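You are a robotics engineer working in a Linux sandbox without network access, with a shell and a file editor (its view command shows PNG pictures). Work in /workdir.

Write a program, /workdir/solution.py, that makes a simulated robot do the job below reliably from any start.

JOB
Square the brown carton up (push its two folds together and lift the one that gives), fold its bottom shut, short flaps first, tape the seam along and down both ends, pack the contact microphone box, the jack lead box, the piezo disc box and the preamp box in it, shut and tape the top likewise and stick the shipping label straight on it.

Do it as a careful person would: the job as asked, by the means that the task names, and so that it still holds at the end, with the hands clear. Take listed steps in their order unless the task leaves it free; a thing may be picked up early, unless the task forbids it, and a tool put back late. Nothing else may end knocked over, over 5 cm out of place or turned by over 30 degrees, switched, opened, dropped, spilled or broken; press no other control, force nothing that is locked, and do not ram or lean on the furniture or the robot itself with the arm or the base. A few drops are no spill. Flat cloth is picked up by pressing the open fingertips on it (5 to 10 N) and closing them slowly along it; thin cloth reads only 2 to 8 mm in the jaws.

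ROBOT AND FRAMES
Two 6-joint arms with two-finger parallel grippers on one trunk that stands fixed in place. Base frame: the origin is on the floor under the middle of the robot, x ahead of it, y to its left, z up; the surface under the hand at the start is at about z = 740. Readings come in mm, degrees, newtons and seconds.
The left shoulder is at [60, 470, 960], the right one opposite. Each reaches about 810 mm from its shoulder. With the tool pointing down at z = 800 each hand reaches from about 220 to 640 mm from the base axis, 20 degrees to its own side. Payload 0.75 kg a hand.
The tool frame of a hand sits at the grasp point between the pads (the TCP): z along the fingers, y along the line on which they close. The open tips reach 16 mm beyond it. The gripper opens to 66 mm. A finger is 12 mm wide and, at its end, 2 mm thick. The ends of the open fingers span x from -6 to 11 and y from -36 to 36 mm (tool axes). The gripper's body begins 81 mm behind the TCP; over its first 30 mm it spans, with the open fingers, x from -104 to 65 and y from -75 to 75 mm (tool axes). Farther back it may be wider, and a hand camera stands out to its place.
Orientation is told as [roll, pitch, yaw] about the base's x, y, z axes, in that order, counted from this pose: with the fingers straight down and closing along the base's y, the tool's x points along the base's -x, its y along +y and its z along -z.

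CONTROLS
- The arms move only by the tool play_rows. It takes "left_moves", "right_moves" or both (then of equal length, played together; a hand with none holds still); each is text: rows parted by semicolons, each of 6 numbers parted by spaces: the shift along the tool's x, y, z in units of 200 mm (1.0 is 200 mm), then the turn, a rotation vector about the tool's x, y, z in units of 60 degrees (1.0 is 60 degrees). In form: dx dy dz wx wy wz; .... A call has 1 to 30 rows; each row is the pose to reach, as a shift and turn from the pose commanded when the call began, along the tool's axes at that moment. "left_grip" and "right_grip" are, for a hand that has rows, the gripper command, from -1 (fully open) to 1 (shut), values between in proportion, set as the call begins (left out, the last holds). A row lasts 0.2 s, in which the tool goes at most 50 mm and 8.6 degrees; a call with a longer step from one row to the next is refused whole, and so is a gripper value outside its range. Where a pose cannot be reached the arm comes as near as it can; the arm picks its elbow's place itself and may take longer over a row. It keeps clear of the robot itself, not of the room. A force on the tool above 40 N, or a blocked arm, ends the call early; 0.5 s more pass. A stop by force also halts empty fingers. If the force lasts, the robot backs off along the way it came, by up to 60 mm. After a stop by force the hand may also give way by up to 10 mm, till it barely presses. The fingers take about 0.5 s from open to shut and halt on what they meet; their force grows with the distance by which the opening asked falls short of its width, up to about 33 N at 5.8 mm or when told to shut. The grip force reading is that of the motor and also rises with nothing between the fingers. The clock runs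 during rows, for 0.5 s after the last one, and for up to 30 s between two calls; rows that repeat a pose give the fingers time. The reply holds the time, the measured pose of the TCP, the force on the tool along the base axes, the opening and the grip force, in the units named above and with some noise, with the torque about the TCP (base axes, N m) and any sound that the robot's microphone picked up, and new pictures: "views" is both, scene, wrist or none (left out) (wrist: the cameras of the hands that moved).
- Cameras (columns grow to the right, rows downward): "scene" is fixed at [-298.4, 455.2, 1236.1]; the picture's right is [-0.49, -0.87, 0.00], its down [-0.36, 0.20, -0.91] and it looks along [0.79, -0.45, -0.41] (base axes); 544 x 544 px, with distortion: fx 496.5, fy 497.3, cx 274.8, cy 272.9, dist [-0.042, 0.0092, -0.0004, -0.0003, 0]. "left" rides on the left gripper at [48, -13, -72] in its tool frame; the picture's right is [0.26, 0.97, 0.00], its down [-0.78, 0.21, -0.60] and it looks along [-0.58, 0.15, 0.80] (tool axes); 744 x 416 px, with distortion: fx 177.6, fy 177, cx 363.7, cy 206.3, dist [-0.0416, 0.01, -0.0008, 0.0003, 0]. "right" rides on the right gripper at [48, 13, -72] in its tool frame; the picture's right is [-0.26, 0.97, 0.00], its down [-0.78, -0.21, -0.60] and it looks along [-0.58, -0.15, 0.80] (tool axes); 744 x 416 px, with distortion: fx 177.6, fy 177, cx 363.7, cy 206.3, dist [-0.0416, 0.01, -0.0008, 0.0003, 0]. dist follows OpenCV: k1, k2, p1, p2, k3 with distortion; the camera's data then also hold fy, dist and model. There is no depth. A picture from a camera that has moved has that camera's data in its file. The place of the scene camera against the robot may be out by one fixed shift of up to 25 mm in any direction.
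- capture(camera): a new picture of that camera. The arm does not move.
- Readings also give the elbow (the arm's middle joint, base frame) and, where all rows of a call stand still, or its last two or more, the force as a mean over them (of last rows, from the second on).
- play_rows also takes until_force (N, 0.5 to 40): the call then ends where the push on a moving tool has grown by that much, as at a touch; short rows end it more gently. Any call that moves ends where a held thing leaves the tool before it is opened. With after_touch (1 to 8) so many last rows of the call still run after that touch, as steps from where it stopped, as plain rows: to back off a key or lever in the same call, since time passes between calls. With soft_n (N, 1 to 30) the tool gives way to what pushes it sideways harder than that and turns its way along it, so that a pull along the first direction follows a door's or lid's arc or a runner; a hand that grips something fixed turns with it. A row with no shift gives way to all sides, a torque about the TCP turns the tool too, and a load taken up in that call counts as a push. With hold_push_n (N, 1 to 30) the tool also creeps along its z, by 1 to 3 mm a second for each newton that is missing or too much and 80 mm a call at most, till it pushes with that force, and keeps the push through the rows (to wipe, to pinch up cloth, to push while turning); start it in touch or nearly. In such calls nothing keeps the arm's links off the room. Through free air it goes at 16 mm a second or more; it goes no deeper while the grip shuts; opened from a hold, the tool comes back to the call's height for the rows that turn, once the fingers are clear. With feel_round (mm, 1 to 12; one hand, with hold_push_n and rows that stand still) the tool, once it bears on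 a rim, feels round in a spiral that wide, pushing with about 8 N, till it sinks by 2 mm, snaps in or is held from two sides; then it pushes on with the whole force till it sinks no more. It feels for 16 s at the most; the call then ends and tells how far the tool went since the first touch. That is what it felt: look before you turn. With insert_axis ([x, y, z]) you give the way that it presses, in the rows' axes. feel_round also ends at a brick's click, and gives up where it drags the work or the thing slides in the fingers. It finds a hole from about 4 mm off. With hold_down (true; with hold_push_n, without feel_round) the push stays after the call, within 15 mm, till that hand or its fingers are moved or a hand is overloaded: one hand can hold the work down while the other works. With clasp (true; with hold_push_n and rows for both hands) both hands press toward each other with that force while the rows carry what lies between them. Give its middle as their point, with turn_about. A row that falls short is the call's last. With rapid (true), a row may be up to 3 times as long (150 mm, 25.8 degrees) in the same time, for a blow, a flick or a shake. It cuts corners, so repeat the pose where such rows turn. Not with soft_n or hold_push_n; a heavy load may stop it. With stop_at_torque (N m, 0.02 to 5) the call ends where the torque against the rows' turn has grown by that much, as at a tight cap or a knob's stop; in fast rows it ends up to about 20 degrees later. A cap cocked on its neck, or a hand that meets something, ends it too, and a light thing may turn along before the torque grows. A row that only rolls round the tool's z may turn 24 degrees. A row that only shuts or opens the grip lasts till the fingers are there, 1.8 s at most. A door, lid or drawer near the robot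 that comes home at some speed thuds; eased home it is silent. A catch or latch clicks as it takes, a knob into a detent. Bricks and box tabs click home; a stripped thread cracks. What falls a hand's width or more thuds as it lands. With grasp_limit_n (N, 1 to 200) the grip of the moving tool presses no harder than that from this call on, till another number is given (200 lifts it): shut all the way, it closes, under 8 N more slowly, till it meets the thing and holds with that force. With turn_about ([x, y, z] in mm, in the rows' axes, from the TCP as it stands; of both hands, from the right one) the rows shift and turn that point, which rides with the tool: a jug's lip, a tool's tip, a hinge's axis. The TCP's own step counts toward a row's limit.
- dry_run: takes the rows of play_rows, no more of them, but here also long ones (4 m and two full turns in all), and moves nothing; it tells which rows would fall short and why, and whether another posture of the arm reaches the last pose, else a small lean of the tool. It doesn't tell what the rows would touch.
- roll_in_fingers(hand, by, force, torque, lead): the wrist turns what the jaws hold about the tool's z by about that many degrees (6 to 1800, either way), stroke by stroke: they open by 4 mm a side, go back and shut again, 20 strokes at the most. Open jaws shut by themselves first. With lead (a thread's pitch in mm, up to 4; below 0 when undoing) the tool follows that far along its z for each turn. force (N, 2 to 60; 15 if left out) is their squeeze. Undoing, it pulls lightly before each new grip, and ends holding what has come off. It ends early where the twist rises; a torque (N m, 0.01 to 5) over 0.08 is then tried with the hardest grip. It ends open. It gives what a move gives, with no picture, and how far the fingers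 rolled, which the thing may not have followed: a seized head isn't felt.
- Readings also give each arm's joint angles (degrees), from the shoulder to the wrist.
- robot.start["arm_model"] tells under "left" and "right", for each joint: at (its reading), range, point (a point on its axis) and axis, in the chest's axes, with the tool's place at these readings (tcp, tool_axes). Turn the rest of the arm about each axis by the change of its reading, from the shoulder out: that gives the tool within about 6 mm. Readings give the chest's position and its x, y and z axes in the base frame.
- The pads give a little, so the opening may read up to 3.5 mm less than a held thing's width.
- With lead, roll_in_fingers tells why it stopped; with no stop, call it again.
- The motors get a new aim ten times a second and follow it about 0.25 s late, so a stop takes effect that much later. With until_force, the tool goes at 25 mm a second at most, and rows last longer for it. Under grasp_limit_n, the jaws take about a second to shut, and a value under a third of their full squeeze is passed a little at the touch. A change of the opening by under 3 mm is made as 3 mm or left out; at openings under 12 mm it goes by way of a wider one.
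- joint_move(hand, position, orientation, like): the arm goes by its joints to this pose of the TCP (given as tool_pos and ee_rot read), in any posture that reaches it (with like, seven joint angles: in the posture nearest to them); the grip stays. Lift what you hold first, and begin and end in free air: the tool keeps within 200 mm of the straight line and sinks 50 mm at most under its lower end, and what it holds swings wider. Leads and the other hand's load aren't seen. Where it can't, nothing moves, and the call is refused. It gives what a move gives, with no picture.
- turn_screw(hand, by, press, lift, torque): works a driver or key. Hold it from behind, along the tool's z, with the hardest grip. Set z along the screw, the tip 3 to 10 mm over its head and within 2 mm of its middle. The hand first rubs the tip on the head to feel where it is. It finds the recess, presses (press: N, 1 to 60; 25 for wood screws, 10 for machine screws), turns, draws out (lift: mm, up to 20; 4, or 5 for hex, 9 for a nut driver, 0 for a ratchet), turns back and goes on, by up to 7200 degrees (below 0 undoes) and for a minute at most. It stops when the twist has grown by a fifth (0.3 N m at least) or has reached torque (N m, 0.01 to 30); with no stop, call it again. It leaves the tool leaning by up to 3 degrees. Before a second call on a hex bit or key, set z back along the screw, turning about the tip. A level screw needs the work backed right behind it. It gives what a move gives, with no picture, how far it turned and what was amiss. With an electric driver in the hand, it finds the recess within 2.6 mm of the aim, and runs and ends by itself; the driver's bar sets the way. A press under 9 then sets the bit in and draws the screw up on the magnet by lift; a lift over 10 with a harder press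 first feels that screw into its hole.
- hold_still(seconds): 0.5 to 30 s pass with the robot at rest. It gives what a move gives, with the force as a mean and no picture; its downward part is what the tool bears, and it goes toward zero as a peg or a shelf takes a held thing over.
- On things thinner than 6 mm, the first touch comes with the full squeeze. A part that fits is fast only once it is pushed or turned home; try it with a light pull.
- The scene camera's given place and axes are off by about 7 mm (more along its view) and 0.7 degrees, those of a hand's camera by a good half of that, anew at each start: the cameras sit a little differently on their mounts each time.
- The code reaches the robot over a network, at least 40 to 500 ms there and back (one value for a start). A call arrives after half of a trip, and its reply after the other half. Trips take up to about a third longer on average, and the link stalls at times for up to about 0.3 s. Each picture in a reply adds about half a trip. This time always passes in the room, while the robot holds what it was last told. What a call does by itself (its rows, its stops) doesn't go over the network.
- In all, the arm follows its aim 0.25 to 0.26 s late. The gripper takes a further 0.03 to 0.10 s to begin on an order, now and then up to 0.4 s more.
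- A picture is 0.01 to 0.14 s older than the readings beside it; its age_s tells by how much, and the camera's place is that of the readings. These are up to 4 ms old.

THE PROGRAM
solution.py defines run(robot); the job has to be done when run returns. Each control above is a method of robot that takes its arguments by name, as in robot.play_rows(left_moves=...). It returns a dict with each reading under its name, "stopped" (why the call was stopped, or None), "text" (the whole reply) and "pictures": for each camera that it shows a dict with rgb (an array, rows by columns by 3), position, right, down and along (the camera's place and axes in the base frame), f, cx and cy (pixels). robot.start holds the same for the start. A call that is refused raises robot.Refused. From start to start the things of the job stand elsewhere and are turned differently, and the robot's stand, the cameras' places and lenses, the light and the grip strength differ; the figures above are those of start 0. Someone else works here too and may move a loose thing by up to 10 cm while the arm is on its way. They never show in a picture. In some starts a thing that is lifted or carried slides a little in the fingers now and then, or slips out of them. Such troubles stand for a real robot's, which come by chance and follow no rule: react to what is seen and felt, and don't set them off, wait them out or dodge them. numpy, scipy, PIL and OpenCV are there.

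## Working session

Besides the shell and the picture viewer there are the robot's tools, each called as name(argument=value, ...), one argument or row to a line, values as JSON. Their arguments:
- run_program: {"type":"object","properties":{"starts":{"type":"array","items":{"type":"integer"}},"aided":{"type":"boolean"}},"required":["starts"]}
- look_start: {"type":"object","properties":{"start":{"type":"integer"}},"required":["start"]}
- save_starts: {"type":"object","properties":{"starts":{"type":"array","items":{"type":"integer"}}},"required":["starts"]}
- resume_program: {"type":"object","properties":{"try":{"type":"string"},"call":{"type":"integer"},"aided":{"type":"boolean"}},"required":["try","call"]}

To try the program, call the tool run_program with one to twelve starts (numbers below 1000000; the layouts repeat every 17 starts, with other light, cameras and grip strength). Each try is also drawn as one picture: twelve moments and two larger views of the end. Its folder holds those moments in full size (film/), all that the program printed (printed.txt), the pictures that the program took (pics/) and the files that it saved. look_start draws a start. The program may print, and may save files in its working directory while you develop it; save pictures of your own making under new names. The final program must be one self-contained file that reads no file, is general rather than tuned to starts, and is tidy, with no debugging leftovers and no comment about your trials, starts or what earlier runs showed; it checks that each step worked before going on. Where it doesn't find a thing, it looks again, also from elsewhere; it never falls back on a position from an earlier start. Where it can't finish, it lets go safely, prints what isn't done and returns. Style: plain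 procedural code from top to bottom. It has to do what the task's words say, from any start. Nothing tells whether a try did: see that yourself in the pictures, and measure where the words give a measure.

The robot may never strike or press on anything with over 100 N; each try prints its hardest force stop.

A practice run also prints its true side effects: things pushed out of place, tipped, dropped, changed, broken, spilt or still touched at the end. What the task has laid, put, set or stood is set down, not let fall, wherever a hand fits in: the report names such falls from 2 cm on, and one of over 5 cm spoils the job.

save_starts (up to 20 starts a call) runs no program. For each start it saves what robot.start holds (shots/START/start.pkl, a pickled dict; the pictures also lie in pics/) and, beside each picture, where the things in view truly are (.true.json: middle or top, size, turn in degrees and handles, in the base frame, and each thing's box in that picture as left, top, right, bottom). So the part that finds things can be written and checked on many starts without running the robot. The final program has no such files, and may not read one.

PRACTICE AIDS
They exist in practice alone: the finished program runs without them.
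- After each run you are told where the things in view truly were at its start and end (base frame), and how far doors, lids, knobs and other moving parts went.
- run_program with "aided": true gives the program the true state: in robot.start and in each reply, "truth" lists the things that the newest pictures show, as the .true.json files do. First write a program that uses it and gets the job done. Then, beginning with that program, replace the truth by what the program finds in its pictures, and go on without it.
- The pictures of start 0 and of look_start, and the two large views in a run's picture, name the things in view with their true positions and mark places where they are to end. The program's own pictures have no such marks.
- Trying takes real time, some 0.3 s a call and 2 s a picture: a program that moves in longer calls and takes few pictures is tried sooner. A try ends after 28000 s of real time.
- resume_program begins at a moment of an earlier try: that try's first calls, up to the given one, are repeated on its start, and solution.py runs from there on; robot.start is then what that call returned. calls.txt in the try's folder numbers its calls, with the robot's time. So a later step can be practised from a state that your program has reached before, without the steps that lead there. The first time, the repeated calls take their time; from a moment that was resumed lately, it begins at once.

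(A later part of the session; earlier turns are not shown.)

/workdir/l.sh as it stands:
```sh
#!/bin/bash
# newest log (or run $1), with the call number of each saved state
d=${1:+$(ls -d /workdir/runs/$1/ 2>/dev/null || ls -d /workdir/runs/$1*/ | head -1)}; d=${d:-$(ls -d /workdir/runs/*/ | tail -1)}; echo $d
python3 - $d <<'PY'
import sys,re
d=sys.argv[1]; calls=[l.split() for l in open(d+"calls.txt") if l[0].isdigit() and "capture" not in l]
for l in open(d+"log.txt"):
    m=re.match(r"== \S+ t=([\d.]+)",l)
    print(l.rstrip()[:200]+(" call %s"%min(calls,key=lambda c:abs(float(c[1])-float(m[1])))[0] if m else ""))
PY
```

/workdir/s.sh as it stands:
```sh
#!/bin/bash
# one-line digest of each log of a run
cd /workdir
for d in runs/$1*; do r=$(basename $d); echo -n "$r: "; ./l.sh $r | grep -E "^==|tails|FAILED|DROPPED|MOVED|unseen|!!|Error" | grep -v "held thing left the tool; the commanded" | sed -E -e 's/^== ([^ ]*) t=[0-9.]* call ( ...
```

run_program(
  starts=[1,2,3,5,6,8],
  aided=true,
)

```text
start 1: the program ran to its end; ended at 1202 s after 690 calls; force stops 0; side effects: none; picture: runs/088_start1/film.png
truly, at the start (base frame, mm): brown carton middle [475.0, 35.0, 742.0], turned -90.0 degrees; contact microphone box middle [589.0, 403.0, 766.0], turned 26.0 degrees; brown carton inside top [432.0, 35.0, 818.0], turned -90.0 degrees; jack lead box middle [510.0, 260.0, 765.0], turned 84.0 degrees; piezo disc box middle [629.0, 251.0, 760.0], turned -130.0 degrees; preamp box middle [358.0, 365.0, 766.0], turned 18.0 degrees; shipping label middle [500.0, -476.0, 815.0], turned -92.0 degrees; order board middle [466.0, 313.0, 744.0], turned -99.0 degrees; brown carton back bottom flap middle [388.0, -115.0, 751.0], turned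 to 0.0 degrees (shut 90.0, open 0.0); brown carton front bottom flap middle [388.0, 35.0, 742.0], turned to 0.0 degrees (shut 90.0, open 0.0); brown carton left bottom flap middle [392.0, 65.0, 748.0], turned to 0.0 degrees (shut 90.0, open 0.0); brown carton back wall middle [475.0, -115.0, 751.0], turned to 178.0 degrees (shut 90.0, open 0.0); brown carton left wall middle [475.0, 65.0, 748.0], turned to 2.0 degrees (shut 90.0, open 0.0); brown carton left top flap middle [557.0, 65.0, 748.0], turned to 0.0 degrees (shut 90.0, open 0.0); brown carton back top flap middle [561.0, -115.0, 751.0], turned to 0.0 degrees (shut 90.0, open 0.0); brown carton front top flap middle [561.0, 35.0, 742.0], turned to 0.0 degrees (shut 90.0, open 0.0)
truly, at the end (base frame, mm): brown carton middle [436.0, 22.0, 790.0], turned -40.0 degrees; shipping label middle [363.0, -60.0, 840.0], turned 50.0 degrees; order board middle [466.0, 313.0, 744.0], turned -99.0 degrees; red tape gun middle [486.0, -313.0, 769.0], turned 9.0 degrees; brown carton back top flap middle [359.0, -64.0, 838.0], turned to 90.4 degrees (shut 90.0, open 0.0); brown carton right top flap middle [438.0, -79.0, 833.0], turned to 91.0 degrees (shut 90.0, open 0.0); brown carton back wall middle [334.0, -93.0, 790.0], turned to 88.9 degrees (shut 90.0, open 0.0); label feeder middle [526.0, -477.0, 777.0], turned -92.0 degrees; brown carton right wall middle [467.0, -105.0, 790.0], turned to 91.1 degrees (shut 90.0, open 0.0); brown carton front top flap middle [411.0, -7.0, 838.0], turned to 90.3 degrees (shut 90.0, open 0.0); brown carton left top flap middle [332.0, 8.0, 831.0], turned to 94.0 degrees (shut 90.0, open 0.0); brown carton left wall middle [304.0, 33.0, 790.0], turned to 91.1 degrees (shut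 90.0, open 0.0)
truly, parts that move: brown carton back bottom flap turns from 90 (shut) to 0 (open) degrees: 0 at the start, -22.8 to 90.3 on the way, 90 at the end; brown carton front bottom flap turns from 90 (shut) to 0 (open) degrees: 0 at the start, -1.5 to 90.3 on the way, 90 at the end; brown carton left bottom flap turns from 90 (shut) to 0 (open) degrees: 0 at the start, -0.2 to 154.3 on the way, 89.7 at the end; brown carton back wall turns from 90 (shut) to 0 (open) degrees: 178 at the start, 45 to 178 on the way, 88.9 at the end; brown carton left wall turns from 90 (shut) to 0 (open) degrees: 2 at the start, 2 to 135 on the way, 91.1 at the end; brown carton left top flap turns from 90 (shut) to 0 (open) degrees: 0 at the start, -1.6 to 155.8 on the way, 94 at the end; brown carton back top flap turns from 90 (shut) to 0 (open) degrees: 0 at the start, -52.8 to 90.5 on the way, 90.4 at the end; brown carton front top flap turns from 90 (shut) to 0 (open) degrees: 0 at the start, -52 to 90.4 on the way, 90.3 at the end
The carton is packed, taped and labelled.

start 2: the program ran to its end; ended at 1134 s after 686 calls; force stops 0; side effects: none; picture: runs/088_start2/film.png
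truly, at the start (base frame, mm): contact microphone box middle [626.0, 345.0, 767.0], turned 122.0 degrees; brown carton inside top [432.0, 85.0, 818.0], turned -90.0 degrees; jack lead box middle [378.0, 418.0, 765.0], turned 158.0 degrees; piezo disc box middle [503.0, 290.0, 763.0], turned -22.0 degrees; preamp box middle [370.0, 242.0, 762.0], turned 78.0 degrees; shipping label middle [504.0, -426.0, 815.0], turned -98.0 degrees; brown carton back bottom flap middle [388.0, -65.0, 751.0], turned to 0.0 degrees (shut 90.0, open 0.0); brown carton front bottom flap middle [388.0, 85.0, 742.0], turned to 0.0 degrees (shut 90.0, open 0.0); brown carton left bottom flap middle [392.0, 115.0, 748.0], turned to 0.0 degrees (shut 90.0, open 0.0); order board middle [503.0, 354.0, 744.0], turned -93.0 degrees; brown carton back wall middle [475.0, -65.0, 751.0], turned to 178.0 degrees (shut 90.0, open 0.0); brown carton left wall middle [475.0, 115.0, 748.0], turned to 2.0 degrees (shut 90.0, open 0.0); brown carton left top flap middle [557.0, 115.0, 748.0], turned to 0.0 degrees (shut 90.0, open 0.0); brown carton back top flap middle [561.0, -65.0, 751.0], turned to 0.0 degrees (shut 90.0, open 0.0); brown carton front top flap middle [561.0, 85.0, 742.0], turned to 0.0 degrees (shut 90.0, open 0.0); red tape gun middle [498.0, -258.0, 769.0], turned 6.0 degrees
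truly, at the end (base frame, mm): brown carton middle [429.0, 25.0, 790.0], turned -39.0 degrees; shipping label middle [369.0, -62.0, 840.0], turned 52.0 degrees; order board middle [503.0, 354.0, 744.0], turned -93.0 degrees; red tape gun middle [501.0, -256.0, 769.0], turned 5.0 degrees; brown carton back top flap middle [353.0, -61.0, 838.0], turned to 90.3 degrees (shut 90.0, open 0.0); brown carton right top flap middle [433.0, -76.0, 834.0], turned to 90.2 degrees (shut 90.0, open 0.0); label feeder middle [530.0, -430.0, 777.0], turned -98.0 degrees; brown carton back wall middle [329.0, -91.0, 790.0], turned to 88.7 degrees (shut 90.0, open 0.0); brown carton right wall middle [461.0, -101.0, 790.0], turned to 91.3 degrees (shut 90.0, open 0.0); brown carton front top flap middle [405.0, -4.0, 838.0], turned to 90.3 degrees (shut 90.0, open 0.0); brown carton left top flap middle [325.0, 10.0, 834.0], turned to 90.8 degrees (shut 90.0, open 0.0); brown carton left wall middle [296.0, 35.0, 790.0], turned to 91.3 degrees (shut 90.0, open 0.0)
truly, parts that move: brown carton back bottom flap turns from 90 (shut) to 0 (open) degrees: 0 at the start, -22.5 to 90.4 on the way, 90.1 at the end; brown carton front bottom flap turns from 90 (shut) to 0 (open) degrees: 0 at the start, 0 to 90.4 on the way, 90.1 at the end; brown carton left bottom flap turns from 90 (shut) to 0 (open) degrees: 0 at the start, -0.4 to 151.6 on the way, 89.9 at the end; brown carton back wall turns from 90 (shut) to 0 (open) degrees: 178 at the start, 45 to 178 on the way, 88.7 at the end; brown carton left wall turns from 90 (shut) to 0 (open) degrees: 2 at the start, 2 to 135 on the way, 91.3 at the end; brown carton left top flap turns from 90 (shut) to 0 (open) degrees: 0 at the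 start, -1.6 to 152.2 on the way, 90.8 at the end; brown carton back top flap turns from 90 (shut) to 0 (open) degrees: 0 at the start, -52.6 to 90.4 on the way, 90.3 at the end; brown carton front top flap turns from 90 (shut) to 0 (open) degrees: 0 at the start, -55 to 90.4 on the way, 90.3 at the end
The carton is packed, taped and labelled.

start 3: the program ran to its end; ended at 1458 s after 814 calls; force stops 0; side effects: none; picture: runs/088_start3/film.png
truly, at the start (base frame, mm): brown carton middle [425.0, 85.0, 742.0], turned -90.0 degrees; contact microphone box middle [596.0, 409.0, 767.0], turned -77.0 degrees; brown carton inside top [382.0, 85.0, 818.0], turned -90.0 degrees; jack lead box middle [487.0, 449.0, 765.0], turned -171.0 degrees; piezo disc box middle [566.0, 288.0, 763.0], turned -48.0 degrees; preamp box middle [464.0, 299.0, 766.0], turned 98.0 degrees; shipping label middle [448.0, -424.0, 815.0], turned -102.0 degrees; brown carton back bottom flap middle [338.0, -65.0, 751.0], turned to 0.0 degrees (shut 90.0, open 0.0); brown carton back wall middle [425.0, -65.0, 751.0], turned to 178.0 degrees (shut 90.0, open 0.0); brown carton front bottom flap middle [338.0, 85.0, 742.0], turned to 0.0 degrees (shut 90.0, open 0.0); brown carton left bottom flap middle [342.0, 115.0, 748.0], turned to 0.0 degrees (shut 90.0, open 0.0); brown carton left wall middle [425.0, 115.0, 748.0], turned to 2.0 degrees (shut 90.0, open 0.0); brown carton back top flap middle [511.0, -65.0, 751.0], turned to 0.0 degrees (shut 90.0, open 0.0); brown carton front top flap middle [511.0, 85.0, 742.0], turned to 0.0 degrees (shut 90.0, open 0.0); brown carton left top flap middle [507.0, 115.0, 748.0], turned to 0.0 degrees (shut 90.0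, open 0.0); order board middle [464.0, 355.0, 744.0], turned -84.0 degrees
truly, at the end (base frame, mm): brown carton middle [429.0, 20.0, 790.0], turned -38.0 degrees; shipping label middle [357.0, -62.0, 840.0], turned 52.0 degrees; red tape gun middle [420.0, -258.0, 769.0], turned 10.0 degrees; label feeder middle [473.0, -429.0, 777.0], turned -102.0 degrees; order board middle [464.0, 355.0, 744.0], turned -84.0 degrees; brown carton back top flap middle [353.0, -67.0, 838.0], turned to 90.4 degrees (shut 90.0, open 0.0); brown carton right top flap middle [434.0, -80.0, 833.0], turned to 92.0 degrees (shut 90.0, open 0.0); brown carton back wall middle [329.0, -97.0, 790.0], turned to 88.3 degrees (shut 90.0, open 0.0); brown carton right wall middle [463.0, -105.0, 790.0], turned to 91.7 degrees (shut 90.0, open 0.0); brown carton front top flap middle [405.0, -10.0, 838.0], turned to 90.3 degrees (shut 90.0, open 0.0); brown carton left top flap middle [325.0, 3.0, 832.0], turned to 93.1 degrees (shut 90.0, open 0.0); brown carton left wall middle [295.0, 28.0, 790.0], turned to 91.7 degrees (shut 90.0, open 0.0)
truly, parts that move: brown carton back bottom flap turns from 90 (shut) to 0 (open) degrees: 0 at the start, -22.4 to 90.5 on the way, 90.2 at the end; brown carton back wall turns from 90 (shut) to 0 (open) degrees: 178 at the start, 45 to 178 on the way, 88.3 at the end; brown carton front bottom flap turns from 90 (shut) to 0 (open) degrees: 0 at the start, -1.5 to 90.5 on the way, 90.2 at the end; brown carton left bottom flap turns from 90 (shut) to 0 (open) degrees: 0 at the start, -0.4 to 154.1 on the way, 89.9 at the end; brown carton left wall turns from 90 (shut) to 0 (open) degrees: 2 at the start, 2 to 135 on the way, 91.7 at the end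; brown carton back top flap turns from 90 (shut) to 0 (open) degrees: 0 at the start, -51.4 to 90.5 on the way, 90.4 at the end; brown carton front top flap turns from 90 (shut) to 0 (open) degrees: 0 at the start, -53.9 to 90.4 on the way, 90.3 at the end; brown carton left top flap turns from 90 (shut) to 0 (open) degrees: 0 at the start, -1.8 to 155.6 on the way, 93.1 at the end
The carton is packed, taped and labelled.

start 5: the program ran to its end; ended at 1434 s after 729 calls; force stops 0; side effects: none; picture: runs/088_start5/film.png
truly, at the start (base frame, mm): brown carton middle [425.0, 85.0, 742.0], turned -90.0 degrees; contact microphone box middle [535.0, 412.0, 767.0], turned -105.0 degrees; brown carton inside top [382.0, 85.0, 818.0], turned -90.0 degrees; jack lead box middle [349.0, 453.0, 763.0], turned 117.0 degrees; piezo disc box middle [431.0, 240.0, 762.0], turned -80.0 degrees; preamp box middle [400.0, 323.0, 766.0], turned -79.0 degrees; shipping label middle [445.0, -431.0, 815.0], turned -95.0 degrees; order board middle [439.0, 347.0, 744.0], turned -88.0 degrees; brown carton back bottom flap middle [338.0, -65.0, 751.0], turned to 0.0 degrees (shut 90.0, open 0.0); brown carton back wall middle [425.0, -65.0, 751.0], turned to 178.0 degrees (shut 90.0, open 0.0); brown carton front bottom flap middle [338.0, 85.0, 742.0], turned to 0.0 degrees (shut 90.0, open 0.0); brown carton left wall middle [425.0, 115.0, 748.0], turned to 2.0 degrees (shut 90.0, open 0.0); brown carton left bottom flap middle [342.0, 115.0, 748.0], turned to 0.0 degrees (shut 90.0, open 0.0); brown carton left top flap middle [507.0, 115.0, 748.0], turned to 0.0 degrees (shut 90.0, open 0.0); brown carton front top flap middle [511.0, 85.0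, 742.0], turned to 0.0 degrees (shut 90.0, open 0.0); brown carton back top flap middle [511.0, -65.0, 751.0], turned to 0.0 degrees (shut 90.0, open 0.0)
truly, at the end (base frame, mm): brown carton middle [433.0, 22.0, 790.0], turned -39.0 degrees; shipping label middle [364.0, -65.0, 840.0], turned 52.0 degrees; order board middle [439.0, 347.0, 744.0], turned -88.0 degrees; red tape gun middle [449.0, -254.0, 769.0], turned 6.0 degrees; label feeder middle [471.0, -433.0, 777.0], turned -95.0 degrees; brown carton back top flap middle [356.0, -65.0, 838.0], turned to 90.4 degrees (shut 90.0, open 0.0); brown carton right top flap middle [436.0, -79.0, 833.0], turned to 91.6 degrees (shut 90.0, open 0.0); brown carton back wall middle [332.0, -94.0, 790.0], turned to 88.2 degrees (shut 90.0, open 0.0); brown carton right wall middle [465.0, -104.0, 790.0], turned to 91.8 degrees (shut 90.0, open 0.0); brown carton front top flap middle [408.0, -8.0, 838.0], turned to 90.3 degrees (shut 90.0, open 0.0); brown carton left top flap middle [328.0, 6.0, 831.0], turned to 94.2 degrees (shut 90.0, open 0.0); brown carton left wall middle [299.0, 31.0, 790.0], turned to 91.8 degrees (shut 90.0, open 0.0)
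truly, parts that move: brown carton back bottom flap turns from 90 (shut) to 0 (open) degrees: 0 at the start, -21.6 to 90.4 on the way, 90 at the end; brown carton back wall turns from 90 (shut) to 0 (open) degrees: 178 at the start, 45 to 178 on the way, 88.2 at the end; brown carton front bottom flap turns from 90 (shut) to 0 (open) degrees: 0 at the start, -1.3 to 90.4 on the way, 90 at the end; brown carton left wall turns from 90 (shut) to 0 (open) degrees: 2 at the start, 2 to 135 on the way, 91.8 at the end; brown carton left bottom flap turns from 90 (shut) to 0 (open) degrees: 0 at the start, -0.1 to 152.4 on the way, 89.8 at the end; brown carton left top flap turns from 90 (shut) to 0 (open) degrees: 0 at the start, -1.4 to 156.9 on the way, 94.2 at the end; brown carton front top flap turns from 90 (shut) to 0 (open) degrees: 0 at the start, -52.7 to 90.4 on the way, 90.3 at the end; brown carton back top flap turns from 90 (shut) to 0 (open) degrees: 0 at the start, -51 to 90.5 on the way, 90.4 at the end
The carton is packed, taped and labelled.

start 6: the program ran to its end; ended at 1140 s after 699 calls; force stops 0; side effects: pk label is still touched; picture: runs/088_start6/film.png
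truly, at the start (base frame, mm): brown carton middle [425.0, 85.0, 742.0], turned -90.0 degrees; contact microphone box middle [520.0, 455.0, 763.0], turned 92.0 degrees; brown carton inside top [382.0, 85.0, 818.0], turned -90.0 degrees; jack lead box middle [394.0, 381.0, 765.0], turned 175.0 degrees; piezo disc box middle [557.0, 289.0, 763.0], turned -170.0 degrees; preamp box middle [310.0, 347.0, 766.0], turned 160.0 degrees; shipping label middle [437.0, -427.0, 815.0], turned -81.0 degrees; brown carton back bottom flap middle [338.0, -65.0, 751.0], turned to 0.0 degrees (shut 90.0, open 0.0); brown carton front bottom flap middle [338.0, 85.0, 742.0], turned to 0.0 degrees (shut 90.0, open 0.0); brown carton left bottom flap middle [342.0, 115.0, 748.0], turned to 0.0 degrees (shut 90.0, open 0.0); order board middle [452.0, 339.0, 744.0], turned -96.0 degrees; brown carton back wall middle [425.0, -65.0, 751.0], turned to 178.0 degrees (shut 90.0, open 0.0); brown carton left wall middle [425.0, 115.0, 748.0], turned to 2.0 degrees (shut 90.0, open 0.0); brown carton back top flap middle [511.0, -65.0, 751.0], turned to 0.0 degrees (shut 90.0, open 0.0); brown carton front top flap middle [511.0, 85.0, 742.0], turned to 0.0 degrees (shut 90.0, open 0.0); brown carton left top flap middle [507.0, 115.0, 748.0], turned to 0.0 degrees (shut 90.0, open 0.0)
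truly, at the end (base frame, mm): brown carton middle [430.0, 23.0, 790.0], turned -39.0 degrees; shipping label middle [467.0, -324.0, 961.0], turned -31.0 degrees; brown carton back top flap middle [357.0, -67.0, 838.0], turned to 90.4 degrees (shut 90.0, open 0.0); brown carton right top flap middle [435.0, -79.0, 833.0], turned to 91.3 degrees (shut 90.0, open 0.0); brown carton front top flap middle [406.0, -7.0, 838.0], turned to 90.3 degrees (shut 90.0, open 0.0); brown carton back wall middle [333.0, -96.0, 790.0], turned to 89.8 degrees (shut 90.0, open 0.0); brown carton right wall middle [465.0, -103.0, 790.0], turned to 90.2 degrees (shut 90.0, open 0.0); brown carton left top flap middle [328.0, 6.0, 834.0], turned to 90.8 degrees (shut 90.0, open 0.0); brown carton left wall middle [298.0, 30.0, 790.0], turned to 90.2 degrees (shut 90.0, open 0.0); red tape gun middle [437.0, -249.0, 769.0], turned 8.0 degrees; label feeder middle [462.0, -423.0, 777.0], turned -81.0 degrees; carton leaflet middle [765.0, 16.0, 873.0], turned -80.0 degrees
truly, parts that move: brown carton back bottom flap turns from 90 (shut) to 0 (open) degrees: 0 at the start, -16.5 to 90.5 on the way, 90.1 at the end; brown carton front bottom flap turns from 90 (shut) to 0 (open) degrees: 0 at the start, -1.2 to 90.5 on the way, 90.1 at the end; brown carton left bottom flap turns from 90 (shut) to 0 (open) degrees: 0 at the start, -0.2 to 153.4 on the way, 89.8 at the end; brown carton back wall turns from 90 (shut) to 0 (open) degrees: 178 at the start, 45 to 178 on the way, 89.8 at the end; brown carton left wall turns from 90 (shut) to 0 (open) degrees: 2 at the start, 2 to 135 on the way, 90.2 at the end; brown carton back top flap turns from 90 (shut) to 0 (open) degrees: 0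 at the start, -52.6 to 90.4 on the way, 90.4 at the end; brown carton front top flap turns from 90 (shut) to 0 (open) degrees: 0 at the start, -53.7 to 90.4 on the way, 90.3 at the end; brown carton left top flap turns from 90 (shut) to 0 (open) degrees: 0 at the start, -2.2 to 152.5 on the way, 90.8 at the end
Stopped, because the label is not to be seen. Not done: sticking the label on.
The hands are not clear, because the right arm cannot reach [ 447. -356. 1013.].

start 8: the program ran to its end; ended at 1480 s after 892 calls; force stops 3, the hardest at 40 N; side effects: none; picture: runs/088_start8/film.png
truly, at the start (base frame, mm): brown carton middle [425.0, 85.0, 742.0], turned -90.0 degrees; contact microphone box middle [528.0, 354.0, 767.0], turned 68.0 degrees; brown carton inside top [382.0, 85.0, 818.0], turned -90.0 degrees; jack lead box middle [383.0, 460.0, 765.0], turned 69.0 degrees; piezo disc box middle [608.0, 440.0, 759.0], turned 90.0 degrees; preamp box middle [375.0, 281.0, 766.0], turned -155.0 degrees; shipping label middle [420.0, -433.0, 815.0], turned -94.0 degrees; brown carton back bottom flap middle [338.0, -65.0, 751.0], turned to 0.0 degrees (shut 90.0, open 0.0); brown carton front bottom flap middle [338.0, 85.0, 742.0], turned to 0.0 degrees (shut 90.0, open 0.0); brown carton back wall middle [425.0, -65.0, 751.0], turned to 178.0 degrees (shut 90.0, open 0.0); brown carton left bottom flap middle [342.0, 115.0, 748.0], turned to 0.0 degrees (shut 90.0, open 0.0); brown carton left wall middle [425.0, 115.0, 748.0], turned to 2.0 degrees (shut 90.0, open 0.0); order board middle [443.0, 350.0, 744.0], turned -103.0 degrees; brown carton back top flap middle [511.0, -65.0, 751.0], turned to 0.0 degrees (shut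 90.0, open 0.0); brown carton front top flap middle [511.0, 85.0, 742.0], turned to 0.0 degrees (shut 90.0, open 0.0); brown carton left top flap middle [507.0, 115.0, 748.0], turned to 0.0 degrees (shut 90.0, open 0.0)
truly, at the end (base frame, mm): brown carton middle [425.0, 17.0, 790.0], turned -40.0 degrees; shipping label middle [420.0, -433.0, 815.0], turned -94.0 degrees; red tape gun middle [432.0, -272.0, 769.0], turned 6.0 degrees; label feeder middle [446.0, -435.0, 777.0], turned -94.0 degrees; order board middle [443.0, 350.0, 744.0], turned -103.0 degrees; brown carton back top flap middle [350.0, -70.0, 838.0], turned to 90.5 degrees (shut 90.0, open 0.0); brown carton back wall middle [325.0, -99.0, 790.0], turned to 89.8 degrees (shut 90.0, open 0.0); brown carton right top flap middle [428.0, -85.0, 831.0], turned to 95.0 degrees (shut 90.0, open 0.0); brown carton right wall middle [456.0, -110.0, 790.0], turned to 90.2 degrees (shut 90.0, open 0.0); brown carton left top flap middle [322.0, 3.0, 831.0], turned to 94.3 degrees (shut 90.0, open 0.0); brown carton front top flap middle [400.0, -12.0, 838.0], turned to 90.6 degrees (shut 90.0, open 0.0); brown carton left wall middle [293.0, 28.0, 790.0], turned to 90.2 degrees (shut 90.0, open 0.0)
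truly, parts that move: brown carton back bottom flap turns from 90 (shut) to 0 (open) degrees: 0 at the start, -24.4 to 90.8 on the way, 90 at the end; brown carton front bottom flap turns from 90 (shut) to 0 (open) degrees: 0 at the start, -1.5 to 90.8 on the way, 90.2 at the end; brown carton back wall turns from 90 (shut) to 0 (open) degrees: 178 at the start, 45 to 178 on the way, 89.8 at the end; brown carton left bottom flap turns from 90 (shut) to 0 (open) degrees: 0 at the start, 0 to 158 on the way, 89.9 at the end; brown carton left wall turns from 90 (shut) to 0 (open) degrees: 2 at the start, 2 to 135 on the way, 90.2 at the end; brown carton back top flap turns from 90 (shut) to 0 (open) degrees: 0 at the start, -53.4 to 90.9 on the way, 90.5 at the end; brown carton front top flap turns from 90 (shut) to 0 (open) degrees: 0 at the start, -54.8 to 90.8 on the way, 90.6 at the end; brown carton left top flap turns from 90 (shut) to 0 (open) degrees: 0 at the start, -1.4 to 156.1 on the way, 94.3 at the end
the tape gun is not to be seen in the hand
Stopped, because an arm is stopped on its way. Not done: sticking the label on.
```

```bash
cd /workdir && ./s.sh 088 900 | sed -e 's/s0:1 s1:[0-9]* //; s/con:[0-9]* jac:[0-9]* pie:[0-9]* pre:[0-9]* //'; for s in 6 8; do ./l.sh 088_start$s | sed -n '/== s9/,$p' | cut -c1-190; done
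```

```text
088_start1: spread:60 s2:79 s3:97 s4:114 shut:144 gun:161 taped:242 tails [0.24 0.18] s5:259 flipped:278 s6:298 s7:411 s8:447 shut+:479 gun+:493 taped+:579 tails [0.23 0.16] s9:596 label:624 

088_start2: spread:67 s2:86 s3:101 s4:121 shut:160 gun:173 taped:251 tails [0.24 0.16] s5:269 flipped:287 s6:306 s7:431 s8:448 shut+:480 gun+:493 taped+:574 tails [0.21 0.17] s9:592 label:621 

088_start3: spread:58 s2:80 s3:96 s4:113 shut:146 gun:162 taped:255 shut+:277 gun+:291 taped+:384 tails [0.24 0.1 ] s5:401 flipped:420 s6:440 s7:555 s8:572 shut++:605 gun++:621 taped++:702 tails [0.2  0.12] s9:720 label:749 

088_start5: spread:61 s2:80 s3:95 s4:115 shut:145 gun:161 taped:242 tails [0.23 0.14] s5:261 flipped:280 s6:299 s7:452 s8:485 shut+:521 gun+:534 taped+:619 tails [0.19 0.15] s9:637 label:664 

088_start6: spread:59 s2:78 s3:96 s4:130 shut:167 gun:182 taped:262 tails [0.24 0.06] s5:280 flipped:298 s6:319 s7:437 s8:454 shut+:488 gun+:503 taped+:586 tails [0.21 0.09] s9:603 !! 1057.3 right hand out of reach, approached as far as the arm can: row 21 (row 21: the arm can't take that p !! 1058.2 right hand out of reach, approached as far as the arm can: row 1 (row 1: the arm can't take that pos label:630 !! 1131.2 right hand out of reach, approached as far as the arm can: row 5 (row 5: joint 4 at its end (1 is at !! 1132.0 right hand out of reach, approached as far as the arm can: row 1 (row 1: joint 4 at its end (1 is at !! 1135.2 left hand out of reach, approached as far as the arm can: row 7 (row 7: the arm is stretched; short  !! 1137.9 left hand out of reach, approached as far as the arm can: row 1 (row 1: the arm is stretched; short  !! 1139.2 ri

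088_start8: spread:59 s2:78 s3:93 s4:127 shut:164 gun:177 taped:266 shut+:313 gun+:328 taped+:403 tails [0.24 0.12] s5:421 flipped:439 s6:459 s7:580 s8:630 shut++:662 gun++:675 FAILED the tape gun is not to be seen in the hand taped++:686 !! 1191.9 right hand out of reach, approached as far as the arm can: row 1 (row 1: the arm can't take that pos shut+++:738 !! 1269.4 stopped in row 8 (right hand): the force on the tool passed its limit at 40 N (the readings are from gun+++:762 taped+++:842 tails [0.2  0.15] s9:857 !! 1449.4 the right upper arm leant on something, up to 31 N / stopped in row 9 (right hand): the arm was bloc !! 1451.6 the right upper arm leant on something, up to 61 N / hardest press of base, trunk or arm so far: 61  !! 1454.2 the right upper arm leant on something, up to 53 N / hardest press of base, trunk or arm so far: 61  FAILED in stic

== s9 t=1019.7 call 603
  see#171 carton 0.87 [380,-40,791] phi 141 th 90 90/92/90/92 || [382,-38,790] yaw -39 tilt 90 phi 141 th 90 b ?/?/?/? t 90/91/90/91
  see#173 label 0.94 [432,-428,817] phi 9 tilt 0 || err [-5, -1, 2] yaw 0 tilt 0
turn -40 31
  room r 16 slab step 3/12 ball 9 at [227, -341, 890]
nipped t=1047.1 | r [375,-428,825] off [1,-1,2] F [-8,0,8] w 3.3
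   label along -287 across -267 yaw 48 tilt 0 z [815.0, 822.0]
   !! 1057.3 right hand out of reach, approached as far as the arm can: row 21 (row 21: the arm can't take that pose from this posture; short b
   !! 1058.2 right hand out of reach, approached as far as the arm can: row 1 (row 1: the arm can't take that pose from this posture; short by
  see#175 label 0.93* [-1,0,4] phi -0 tilt 44 || err [-2, -1, 2] yaw -74 tilt 46
== label t=1066.5 call 630
  see#177 carton 0.87 [380,-41,791] phi 142 th 89 90/92/90/92 || [382,-38,790] yaw -39 tilt 90 phi 141 th 90 b ?/?/?/? t 90/91/90/91
   label along -191 across -6 yaw -53 tilt 45 z [842.0, 929.0]
   label along -189 across -6 yaw -53 tilt 45 z [830.0, 916.0]
   label along -187 across -27 yaw -53 tilt 45 z [806.0, 891.0]
   label along -185 across -36 yaw -53 tilt 45 z [788.0, 872.0]
   label along -179 across -127 yaw -53 tilt 46 z [871.0, 958.0]
   label along -179 across -127 yaw -53 tilt 46 z [871.0, 958.0]
   label along -179 across -127 yaw -53 tilt 46 z [871.0, 958.0]
   label along -179 across -127 yaw -53 tilt 46 z [871.0, 959.0]
   label along -179 across -127 yaw -53 tilt 46 z [872.0, 959.0]
   label along -179 across -127 yaw -53 tilt 46 z [872.0, 959.0]
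   label along -179 across -127 yaw -53 tilt 46 z [872.0, 959.0]
   !! 1131.2 right hand out of reach, approached as far as the arm can: row 5 (row 5: joint 4 at its end (1 is at the shoulder); short by 6.0 m
   !! 1132.0 right hand out of reach, approached as far as the arm can: row 1 (row 1: joint 4 at its end (1 is at the shoulder); short by 6.0 m
  see#180 label 0.11* [466,61,841] phi 165 tilt 0 || err [18, 395, -126] yaw -74 tilt 49
   !! 1135.2 left hand out of reach, approached as far as the arm can: row 7 (row 7: the arm is stretched; short by 8.0 mm and 2.0 degrees)
  see#183 label 0.21* [622,183,843] phi 148 tilt 0 || err [161, 537, -121] yaw 82 tilt 51
   !! 1137.9 left hand out of reach, approached as far as the arm can: row 1 (row 1: the arm is stretched; short by 9.0 mm and 2.0 degrees)
   !! 1139.2 right hand out of reach, approached as far as the arm can: row 3 (row 3: joint 4 at its end (1 is at the shoulder); short by 16.0
  see#186 label 0.27* [408,85,839] phi 145 tilt 0 || err [-59, 409, -122] yaw 86 tilt 52
FAILED in sticking the label on: the label is not to be seen
== s9 t=1417.0 call 857
  see#227 carton 0.87 [380,-38,791] phi 140 th 90 90/92/90/92 || [374,-41,790] yaw -40 tilt 90 phi 140 th 90 b ?/?/?/? t 90/94/91/95
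  see#229 label 0.88 [427,-431,815] phi -3 tilt 0 || err [7, 2, 0] yaw 1 tilt 0
turn -20 25
  room r 9 baseR step 9/12 ball 13 at [159, -378, 1088]
nipped t=1441.8 | r [367,-421,820] off [0,1,0] F [-8,0,9] w 4.2
   label along -287 across -272 yaw 36 tilt 0 z [815.0, 816.0]
   !! 1449.4 the right upper arm leant on something, up to 31 N / stopped in row 9 (right hand): the arm was blocked (upper arm on something ou
   !! 1451.6 the right upper arm leant on something, up to 61 N / hardest press of base, trunk or arm so far: 61 N / stopped in row 4 (right ha
   !! 1454.2 the right upper arm leant on something, up to 53 N / hardest press of base, trunk or arm so far: 61 N / stopped in row 5 (right ha
FAILED in sticking the label on: an arm is stopped on its way
   !! 1456.5 the right upper arm leant on something, up to 36 N / hardest press of base, trunk or arm so far: 61 N
   !! 1460.9 the right upper arm leant on something, up to 46 N / hardest press of base, trunk or arm so far: 61 N
   !! 1463.1 hardest press of base, trunk or arm so far: 61 N
   !! 1464.1 hardest press of base, trunk or arm so far: 61 N
   !! 1465.1 hardest press of base, trunk or arm so far: 61 N
   !! 1467.8 hardest press of base, trunk or arm so far: 61 N
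   !! 1469.6 hardest press of base, trunk or arm so far: 61 N
laid back t=1469.6 | r [366,-421,822] off [-1,1,4] F [-11,-1,15] w 2.6
   !! 1472.2 hardest press of base, trunk or arm so far: 61 N
   !! 1474.6 hardest press of base, trunk or arm so far: 61 N
   !! 1479.9 hardest press of base, trunk or arm so far: 61 N
```

```bash
cd /workdir && wc -l src/* && cat src/1base.py src/2arm.py
```

```text
  126 src/1base.py
  260 src/2arm.py
   98 src/3shapes.py
  152 src/4route.py
  226 src/5see.py
  195 src/6find.py
  265 src/7carton.py
  171 src/8tape.py
  172 src/90pack.py
   94 src/91label.py
  201 src/92run.py
  205 src/dbg.py
 2165 total
"""Square up, tape, pack, shut and label the brown carton with two arms.

Lengths are in mm, angles in degrees and forces in N, in the robot's base frame. A pose is (position, axes).
"""
import re

import cv2
import numpy as np
from scipy.spatial import ConvexHull
from scipy.spatial.transform import Rotation, Slerp

HANDS = ("left", "right")
SIDE = {"left": 1.0, "right": -1.0}
TABLE = 740.0
S = {}
WORLD = {}


class Failed(Exception):
    """A step did not work."""


class Dropped(Failed):
    """A thing has slipped out of the hand."""


# ---------------------------------------------------------------- geometry

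def V(*a):
    return np.array(a, float)


EX, EY, EZ = np.eye(3)
ZERO = np.zeros(3)


def sind(a):
    return np.sin(np.radians(a))


def cosd(a):
    return np.cos(np.radians(a))


def norm(v):
    return float(np.linalg.norm(v))


def unit(v):
    return v / norm(v)


def wrap(a, period=360):
    return (a + period / 2) % period - period / 2


def heading(a):
    return V(cosd(a), sind(a), 0)


def bearing(v):
    return np.degrees(np.arctan2(v[1], v[0]))


def level(p, z=0.0):
    return V(p[0], p[1], z)


def spin(vector):
    return Rotation.from_rotvec(vector, degrees=True).as_matrix()


def about_z(a):
    c, s = cosd(a), sind(a)
    return np.array([[c, -s, 0], [s, c, 0], [0, 0, 1]])


def about_y(a):
    c, s = cosd(a), sind(a)
    return np.array([[c, 0, s], [0, 1, 0], [-s, 0, c]])


def frame(z, x_hint):
    z = unit(z)
    x = unit(x_hint - z * (x_hint @ z))
    return np.column_stack([x, np.cross(z, x), z])


def angle_between(A, B):
    return np.degrees(np.arccos(np.clip((np.trace(A.T @ B) - 1) / 2, -1, 1)))


def shifted(pose, by):
    return pose[0] + by, pose[1]


def tip(p, R):
    """The tool pose that puts the fingertips at p."""
    return p - 16 * R[:, 2], R


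def between(keys, n):
    """n even steps from each row of keys to the next."""
    keys = np.array(keys, float)
    return [a + (b - a) * t for a, b in zip(keys, keys[1:]) for t in np.arange(1, n + 1) / n]


def steps(a, b, mm, deg):
    return max(1, int(np.ceil(max(norm(b[0] - a[0]) / mm, angle_between(a[1], b[1]) / deg))))


def line(a, b, shares):
    turns = Slerp([0, 1], Rotation.from_matrix([a[1], b[1]]))(shares).as_matrix()
    return [(a[0] + (b[0] - a[0]) * t, R) for t, R in zip(shares, turns)]


def evenly(n):
    return np.arange(1, n + 1) / n


def eased(n):
    """Shares of a way of n steps, with a gentle start and end."""
    speeds = np.r_[0.4, np.ones(max(n - 1, 1)), 0.5, 0.2]
    return np.minimum(np.cumsum(speeds) / speeds.sum(), 1)


# ---------------------------------------------------------------- the arms

UPPER, FORE, HAND, BEND = 305.9, 300.0, 199.8, 11.31
LIMITS = np.array([[-170, 170], [-100, 68], [18, 174], [-170, 170], [-101, 122], [-169, 169]])
FRICTION = V(0.15, 0.34, 0.35, 0.17, 0.08, 0.18)
FRICTION_PER_NM = V(0, 0.06, 0, 0, 0.65, 0)
SAG_PER_NM = V(0, 0.168, 0.11, 0.62, 0.3, 0)
STIFFNESS = V(1.25, 4.0, 3.4, 1.3, 1.0, 0.3)
DOWNWARD = np.diag([-1.0, 1.0, -1.0])


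def shoulder(h):
    return V(60, 470 * SIDE[h], 960)


def chain(h, q):
    """Elbow, wrist, TCP and tool axes for six joint angles."""
    s = -SIDE[h]
    A = about_z(s * q[0])
    elbow = shoulder(h) + UPPER * A @ V(sind(q[1] + BEND), 0, cosd(q[1] + BEND))
    B = A @ about_y(q[1] + q[2])
    wrist = elbow + FORE * B[:, 2]
    R = B @ about_z(s * q[3]) @ about_y(q[4]) @ about_z(s * q[5])
    return elbow, wrist, wrist + HAND * R[:, 2], R


def fk(h, q):
    return chain(h, q)[2:]


def allowed(h, q):
    motors = q - S["offset"][h]
    return bool(np.all(motors > LIMITS[:, 0]) and np.all(motors < LIMITS[:, 1]))


def branches(h, pose):
    """The joint angles for a pose with the wrist bent either way; none if it is out of reach."""
    p, R = pose
    w, s = p - HAND * R[:, 2] - shoulder(h), -SIDE[h]
    c = (w @ w - UPPER ** 2 - FORE ** 2) / (2 * UPPER * FORE)
    if abs(c) > 1:
        return []
    e = np.degrees(np.arccos(c))
    a = bearing((w[2], norm(w[:2]))) - bearing((UPPER + FORE * c, FORE * sind(e)))
    M = (about_z(bearing(w)) @ about_y(a + e)).T @ R
    q = V(s * bearing(w), a - BEND, e + BEND, s * bearing(M[:, 2]),
          np.degrees(np.arccos(np.clip(M[2, 2], -1, 1))), s * bearing((-M[2, 0], M[2, 1])))
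    return [q, wrap(q * V(1, 1, 1, 1, -1, 1) + V(0, 0, 0, 180, 0, 180))]


def ik(h, pose, near):
    """The allowed joint angles for a pose that lie next to `near`, or None."""
    q = min((near + wrap(b - near) for b in branches(h, pose)), key=lambda b: np.abs(b - near).sum(), default=None)
    return q if q is not None and allowed(h, q) else None


def follow(h, path, q):
    """Joint angles along a path of poses, from q on; None if the arm cannot follow it."""
    plan = []
    for pose in path:
        q = ik(h, pose, q)
        if q is None:
            return None
        plan.append(q)
    return plan


def trace(h, poses):
    """Joint angles along straight moves through the poses, in the handiest posture that serves them all, or None."""
    path = poses[:1] + [pose for a, b in zip(poses, poses[1:]) for pose in line(a, b, evenly(steps(a, b, 25, 8)))]
    plans = filter(None, [follow(h, path, q) for q in branches(h, poses[0])])
    return min(plans, key=lambda plan: np.abs(plan[0] - S["q"][h]).sum() + 2 * abs(plan[0][3]), default=None)


def slack(h, poses):
    """How far the joints keep from their limits, and the wrist from being straight, along the poses."""
    plan = np.array(trace(h, poses) or [np.full(6, 999)])
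    return min((plan - S["offset"][h] - LIMITS[:, 0]).min(), (LIMITS[:, 1] - plan + S["offset"][h]).min(), np.abs(plan[:, 4]).min())


def posture(h, poses):
    return (trace(h, poses) or [None])[0]


def lead(h, q):
    """By how much the command has to run ahead of the soft joints, for friction, weight, load and push."""
    def work(angles):
        elbow, wrist, p, R = chain(h, angles)
        weight = 9.1 * elbow[2] + 11 * wrist[2] + 7.4 * R[2] @ V(-12, 0, 85)
        load, middle = S["load"][h]
        return V(weight, load * (p + R @ middle)[2] + S["push"][h] @ (p + R @ S["contact"][h]))

    own, outer = (np.array([work(q + d) for d in np.eye(6) * 0.01]) - work(q)).T / 1000 / np.radians(0.01)
    friction = FRICTION + FRICTION_PER_NM * np.abs(own)
    return friction * S["way"][h] + SAG_PER_NM * own + outer / STIFFNESS + S["trim"][h]


def motors(h):
    return np.array(S["last"][h + "_joint angles"], float)[[0, 1, 3, 4, 5, 6]]


def reading(h):
    turns = Rotation.from_euler("xyz", S["last"][h + "_ee_rot"], degrees=True)
    return np.array(S["last"][h + "_tool_pos"], float), turns.as_matrix() @ DOWNWARD


def where(h):
    """The tool's pose, corrected by the calibrated joint offsets."""
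    return fk(h, motors(h) + S["offset"][h])


def aim(h):
    return fk(h, S["q"][h])


def opening(h):
    return S["last"][h + "_grip_width"]


def resync(h):
    """Take the measured pose as the commanded one, as the robot does after a stop."""
    S["command"][h], S["q"][h] = reading(h), motors(h) + S["offset"][h]
    S["way"][h], S["trim"][h], S["push"][h] = np.zeros(6), np.zeros(6), ZERO
    S["anchored"][h] = False


def anchor(h):
    """In free air: command the pose outright, so that the relative rows start from a known one."""
    resync(h)
    try:
        S["last"] = S["robot"].joint_move(hand=h, position=list(S["last"][h + "_tool_pos"]),
                                          orientation=list(S["last"][h + "_ee_rot"]),
                                          like=list(S["last"][h + "_joint angles"]))
        S["anchored"][h] = True
    except S["robot"].Refused:
        pass


def begin(robot):
    S.clear()
    WORLD.clear()
    S.update(robot=robot, last=robot.start, heard="", command={}, q={}, way={}, trim={}, push={}, anchored={},
             seat={}, cast={}, props=[], contact={}, load={}, holding={}, held={}, grasp={}, origin={},
             offset={h: np.zeros(6) for h in HANDS}, mount={c: np.zeros(6) for c in HANDS + ("scene",)})
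    for h in HANDS:
        empty(h)
        resync(h)


def drive(plans, grips=None, push=None, pace=48, **options):
    """Play plans of joint angles (equal in length), with friction, load and the pushes wanted at each step fed forward.

    A stretched arm goes slowly, since its friction then reads as a great force. Tells whether the plans ran to their end.
    """
    poses, parts = {h: [S["command"][h]] for h in plans}, 1
    for h, plan in plans.items():
        angles = np.array([S["q"][h], *plan])
        for q, forces in zip(plan, push or [S["push"]] * len(plan)):
            S["way"][h] = np.clip(S["way"][h] + (q - S["q"][h]) / 0.15, -1, 1)
            S["q"][h], S["push"][h] = q, forces[h]
            poses[h].append(fk(h, q - S["offset"][h] + lead(h, q)))
        slow = np.abs(np.diff(angles[:, 1:3], axis=0)).max(axis=1) / np.interp(angles[1:, 2], (52, 100), (1, 8.1))
        parts = np.maximum(parts, np.maximum(np.ceil(slow), [steps(a, b, pace, 8.3) for a, b in zip(poses[h], poses[h][1:])])).astype(int)
    rows = {h: [row for a, b, n in zip(path, path[1:], parts) for row in line(a, b, evenly(n))]
            for h, path in poses.items()}
    options.update({h + "_grip": float(np.clip(1 - width / 33, -1, 1)) for h, width in (grips or {}).items()})
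    return send(rows, options)


def send(rows, options):
    """Send the commanded poses in calls of up to 30 rows, and go on where a flap's sliding off a pad has ended a call."""
    count = len(next(iter(rows.values())))
    for part in np.array_split(np.arange(count), np.ceil(count / 30)):
        for h in rows:
            p0, R0 = S["command"][h]
            moves = [np.r_[R0.T @ (p - p0) / 200, Rotation.from_matrix(R0.T @ R).as_rotvec(degrees=True) / 60]
                     for p, R in rows[h][part[0]:part[-1] + 1]]
            options[h + "_moves"] = ";".join(" ".join("%.5f" % v for v in move) for move in moves)
            S["command"][h] = rows[h][part[-1]]
        reply = S["last"] = S["robot"].play_rows(**options)
        S["heard"] += " ".join(text for text in reply["text"].splitlines() if text.startswith("heard"))
        after_call(rows)  #dbg
        slid = re.search(r"row (\d+) \((\w+) hand\): the held thing left", reply["text"])
        if slid and not S["holding"][slid[2]]:
            at = part[int(slid[1]) - 1]
            S["command"].update({h: reading(h) for h in rows})
            n = max(steps(reading(h), rows[h][at], 15, 4) for h in rows)
            return send({h: line(reading(h), rows[h][at], evenly(n)) + rows[h][at + 1:] for h in rows}, options)
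        if slid or reply["stopped"] or "measured one" in reply["text"]:
            for h in rows:
                resync(h)
            if slid:
                raise Dropped("the %s has slipped out of the hand" % S["holding"][slid[2]])
            return False
    return True


def play(paths, grips=None, **options):
    """Run paths of tool poses, equal in length."""
    plans = {h: follow(h, path, S["q"][h]) for h, path in paths.items()}
    for h, plan in plans.items():
        if plan is None:
            raise Failed("the %s arm cannot reach %s" % (h, np.round(paths[h][-1][0])))
    return drive(plans, grips, pace=30, **options)


def go(goals, mm=20, grips=None, **options):
    """Straight moves of one or both hands, by about so many mm a row."""
    shares = eased(max(steps(aim(h), goal, mm, 6) for h, goal in goals.items()))
    return play({h: line(aim(h), goal, shares) for h, goal in goals.items()}, grips, **options)


def stay(hands, rows=3, grips=None, **options):
    return drive({h: [S["q"][h]] * rows for h in hands}, grips, **options)


def grip(hands, width, rows=3, **options):
    return stay(hands, rows, {h: width for h in hands}, **options)


def settle(hands, within=1.5):
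    """In free air: trim the commands till the tools stand where they were aimed."""
    for _ in range(3):
        off = [h for h in hands if norm(where(h)[0] - aim(h)[0]) > within]
        if not off:
            break
        for h in off:
            error = np.clip(S["q"][h] - S["offset"][h] - motors(h), -2, 2)
            S["trim"][h] = S["trim"][h] + 0.8 * error
            S["way"][h] = np.where(error * S["way"][h] < -0.15, 0, S["way"][h])
        stay(off, 2)


def correct(h, normal):
    """In contact: trim the command by the error that is left, but for its part along the normal."""
    p, R = aim(h)
    q = ik(h, (p - normal * (normal @ lag(h)), R), S["q"][h])
    if q is not None:
        S["trim"][h] = S["trim"][h] + 0.7 * np.clip(q - S["offset"][h] - motors(h), -3, 3)


def relax(h):
    """Keep the hand's push, but aim it where it stands, so that it drags nothing aside."""
    q = ik(h, shifted(aim(h), -level(lag(h))), S["q"][h])
    S["q"][h], S["way"][h], S["trim"][h] = S["q"][h] if q is None else q, np.zeros(6), np.zeros(6)
    stay([h])


def touch_point(h):
    """Where the fingertips are, or the working end of what they hold."""
    p, R = where(h)
    return p + R @ S["contact"][h]


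def lag(h):
    """The way from there to where they were aimed."""
    p, R = aim(h)
    return p + R @ S["contact"][h] - touch_point(h)
```

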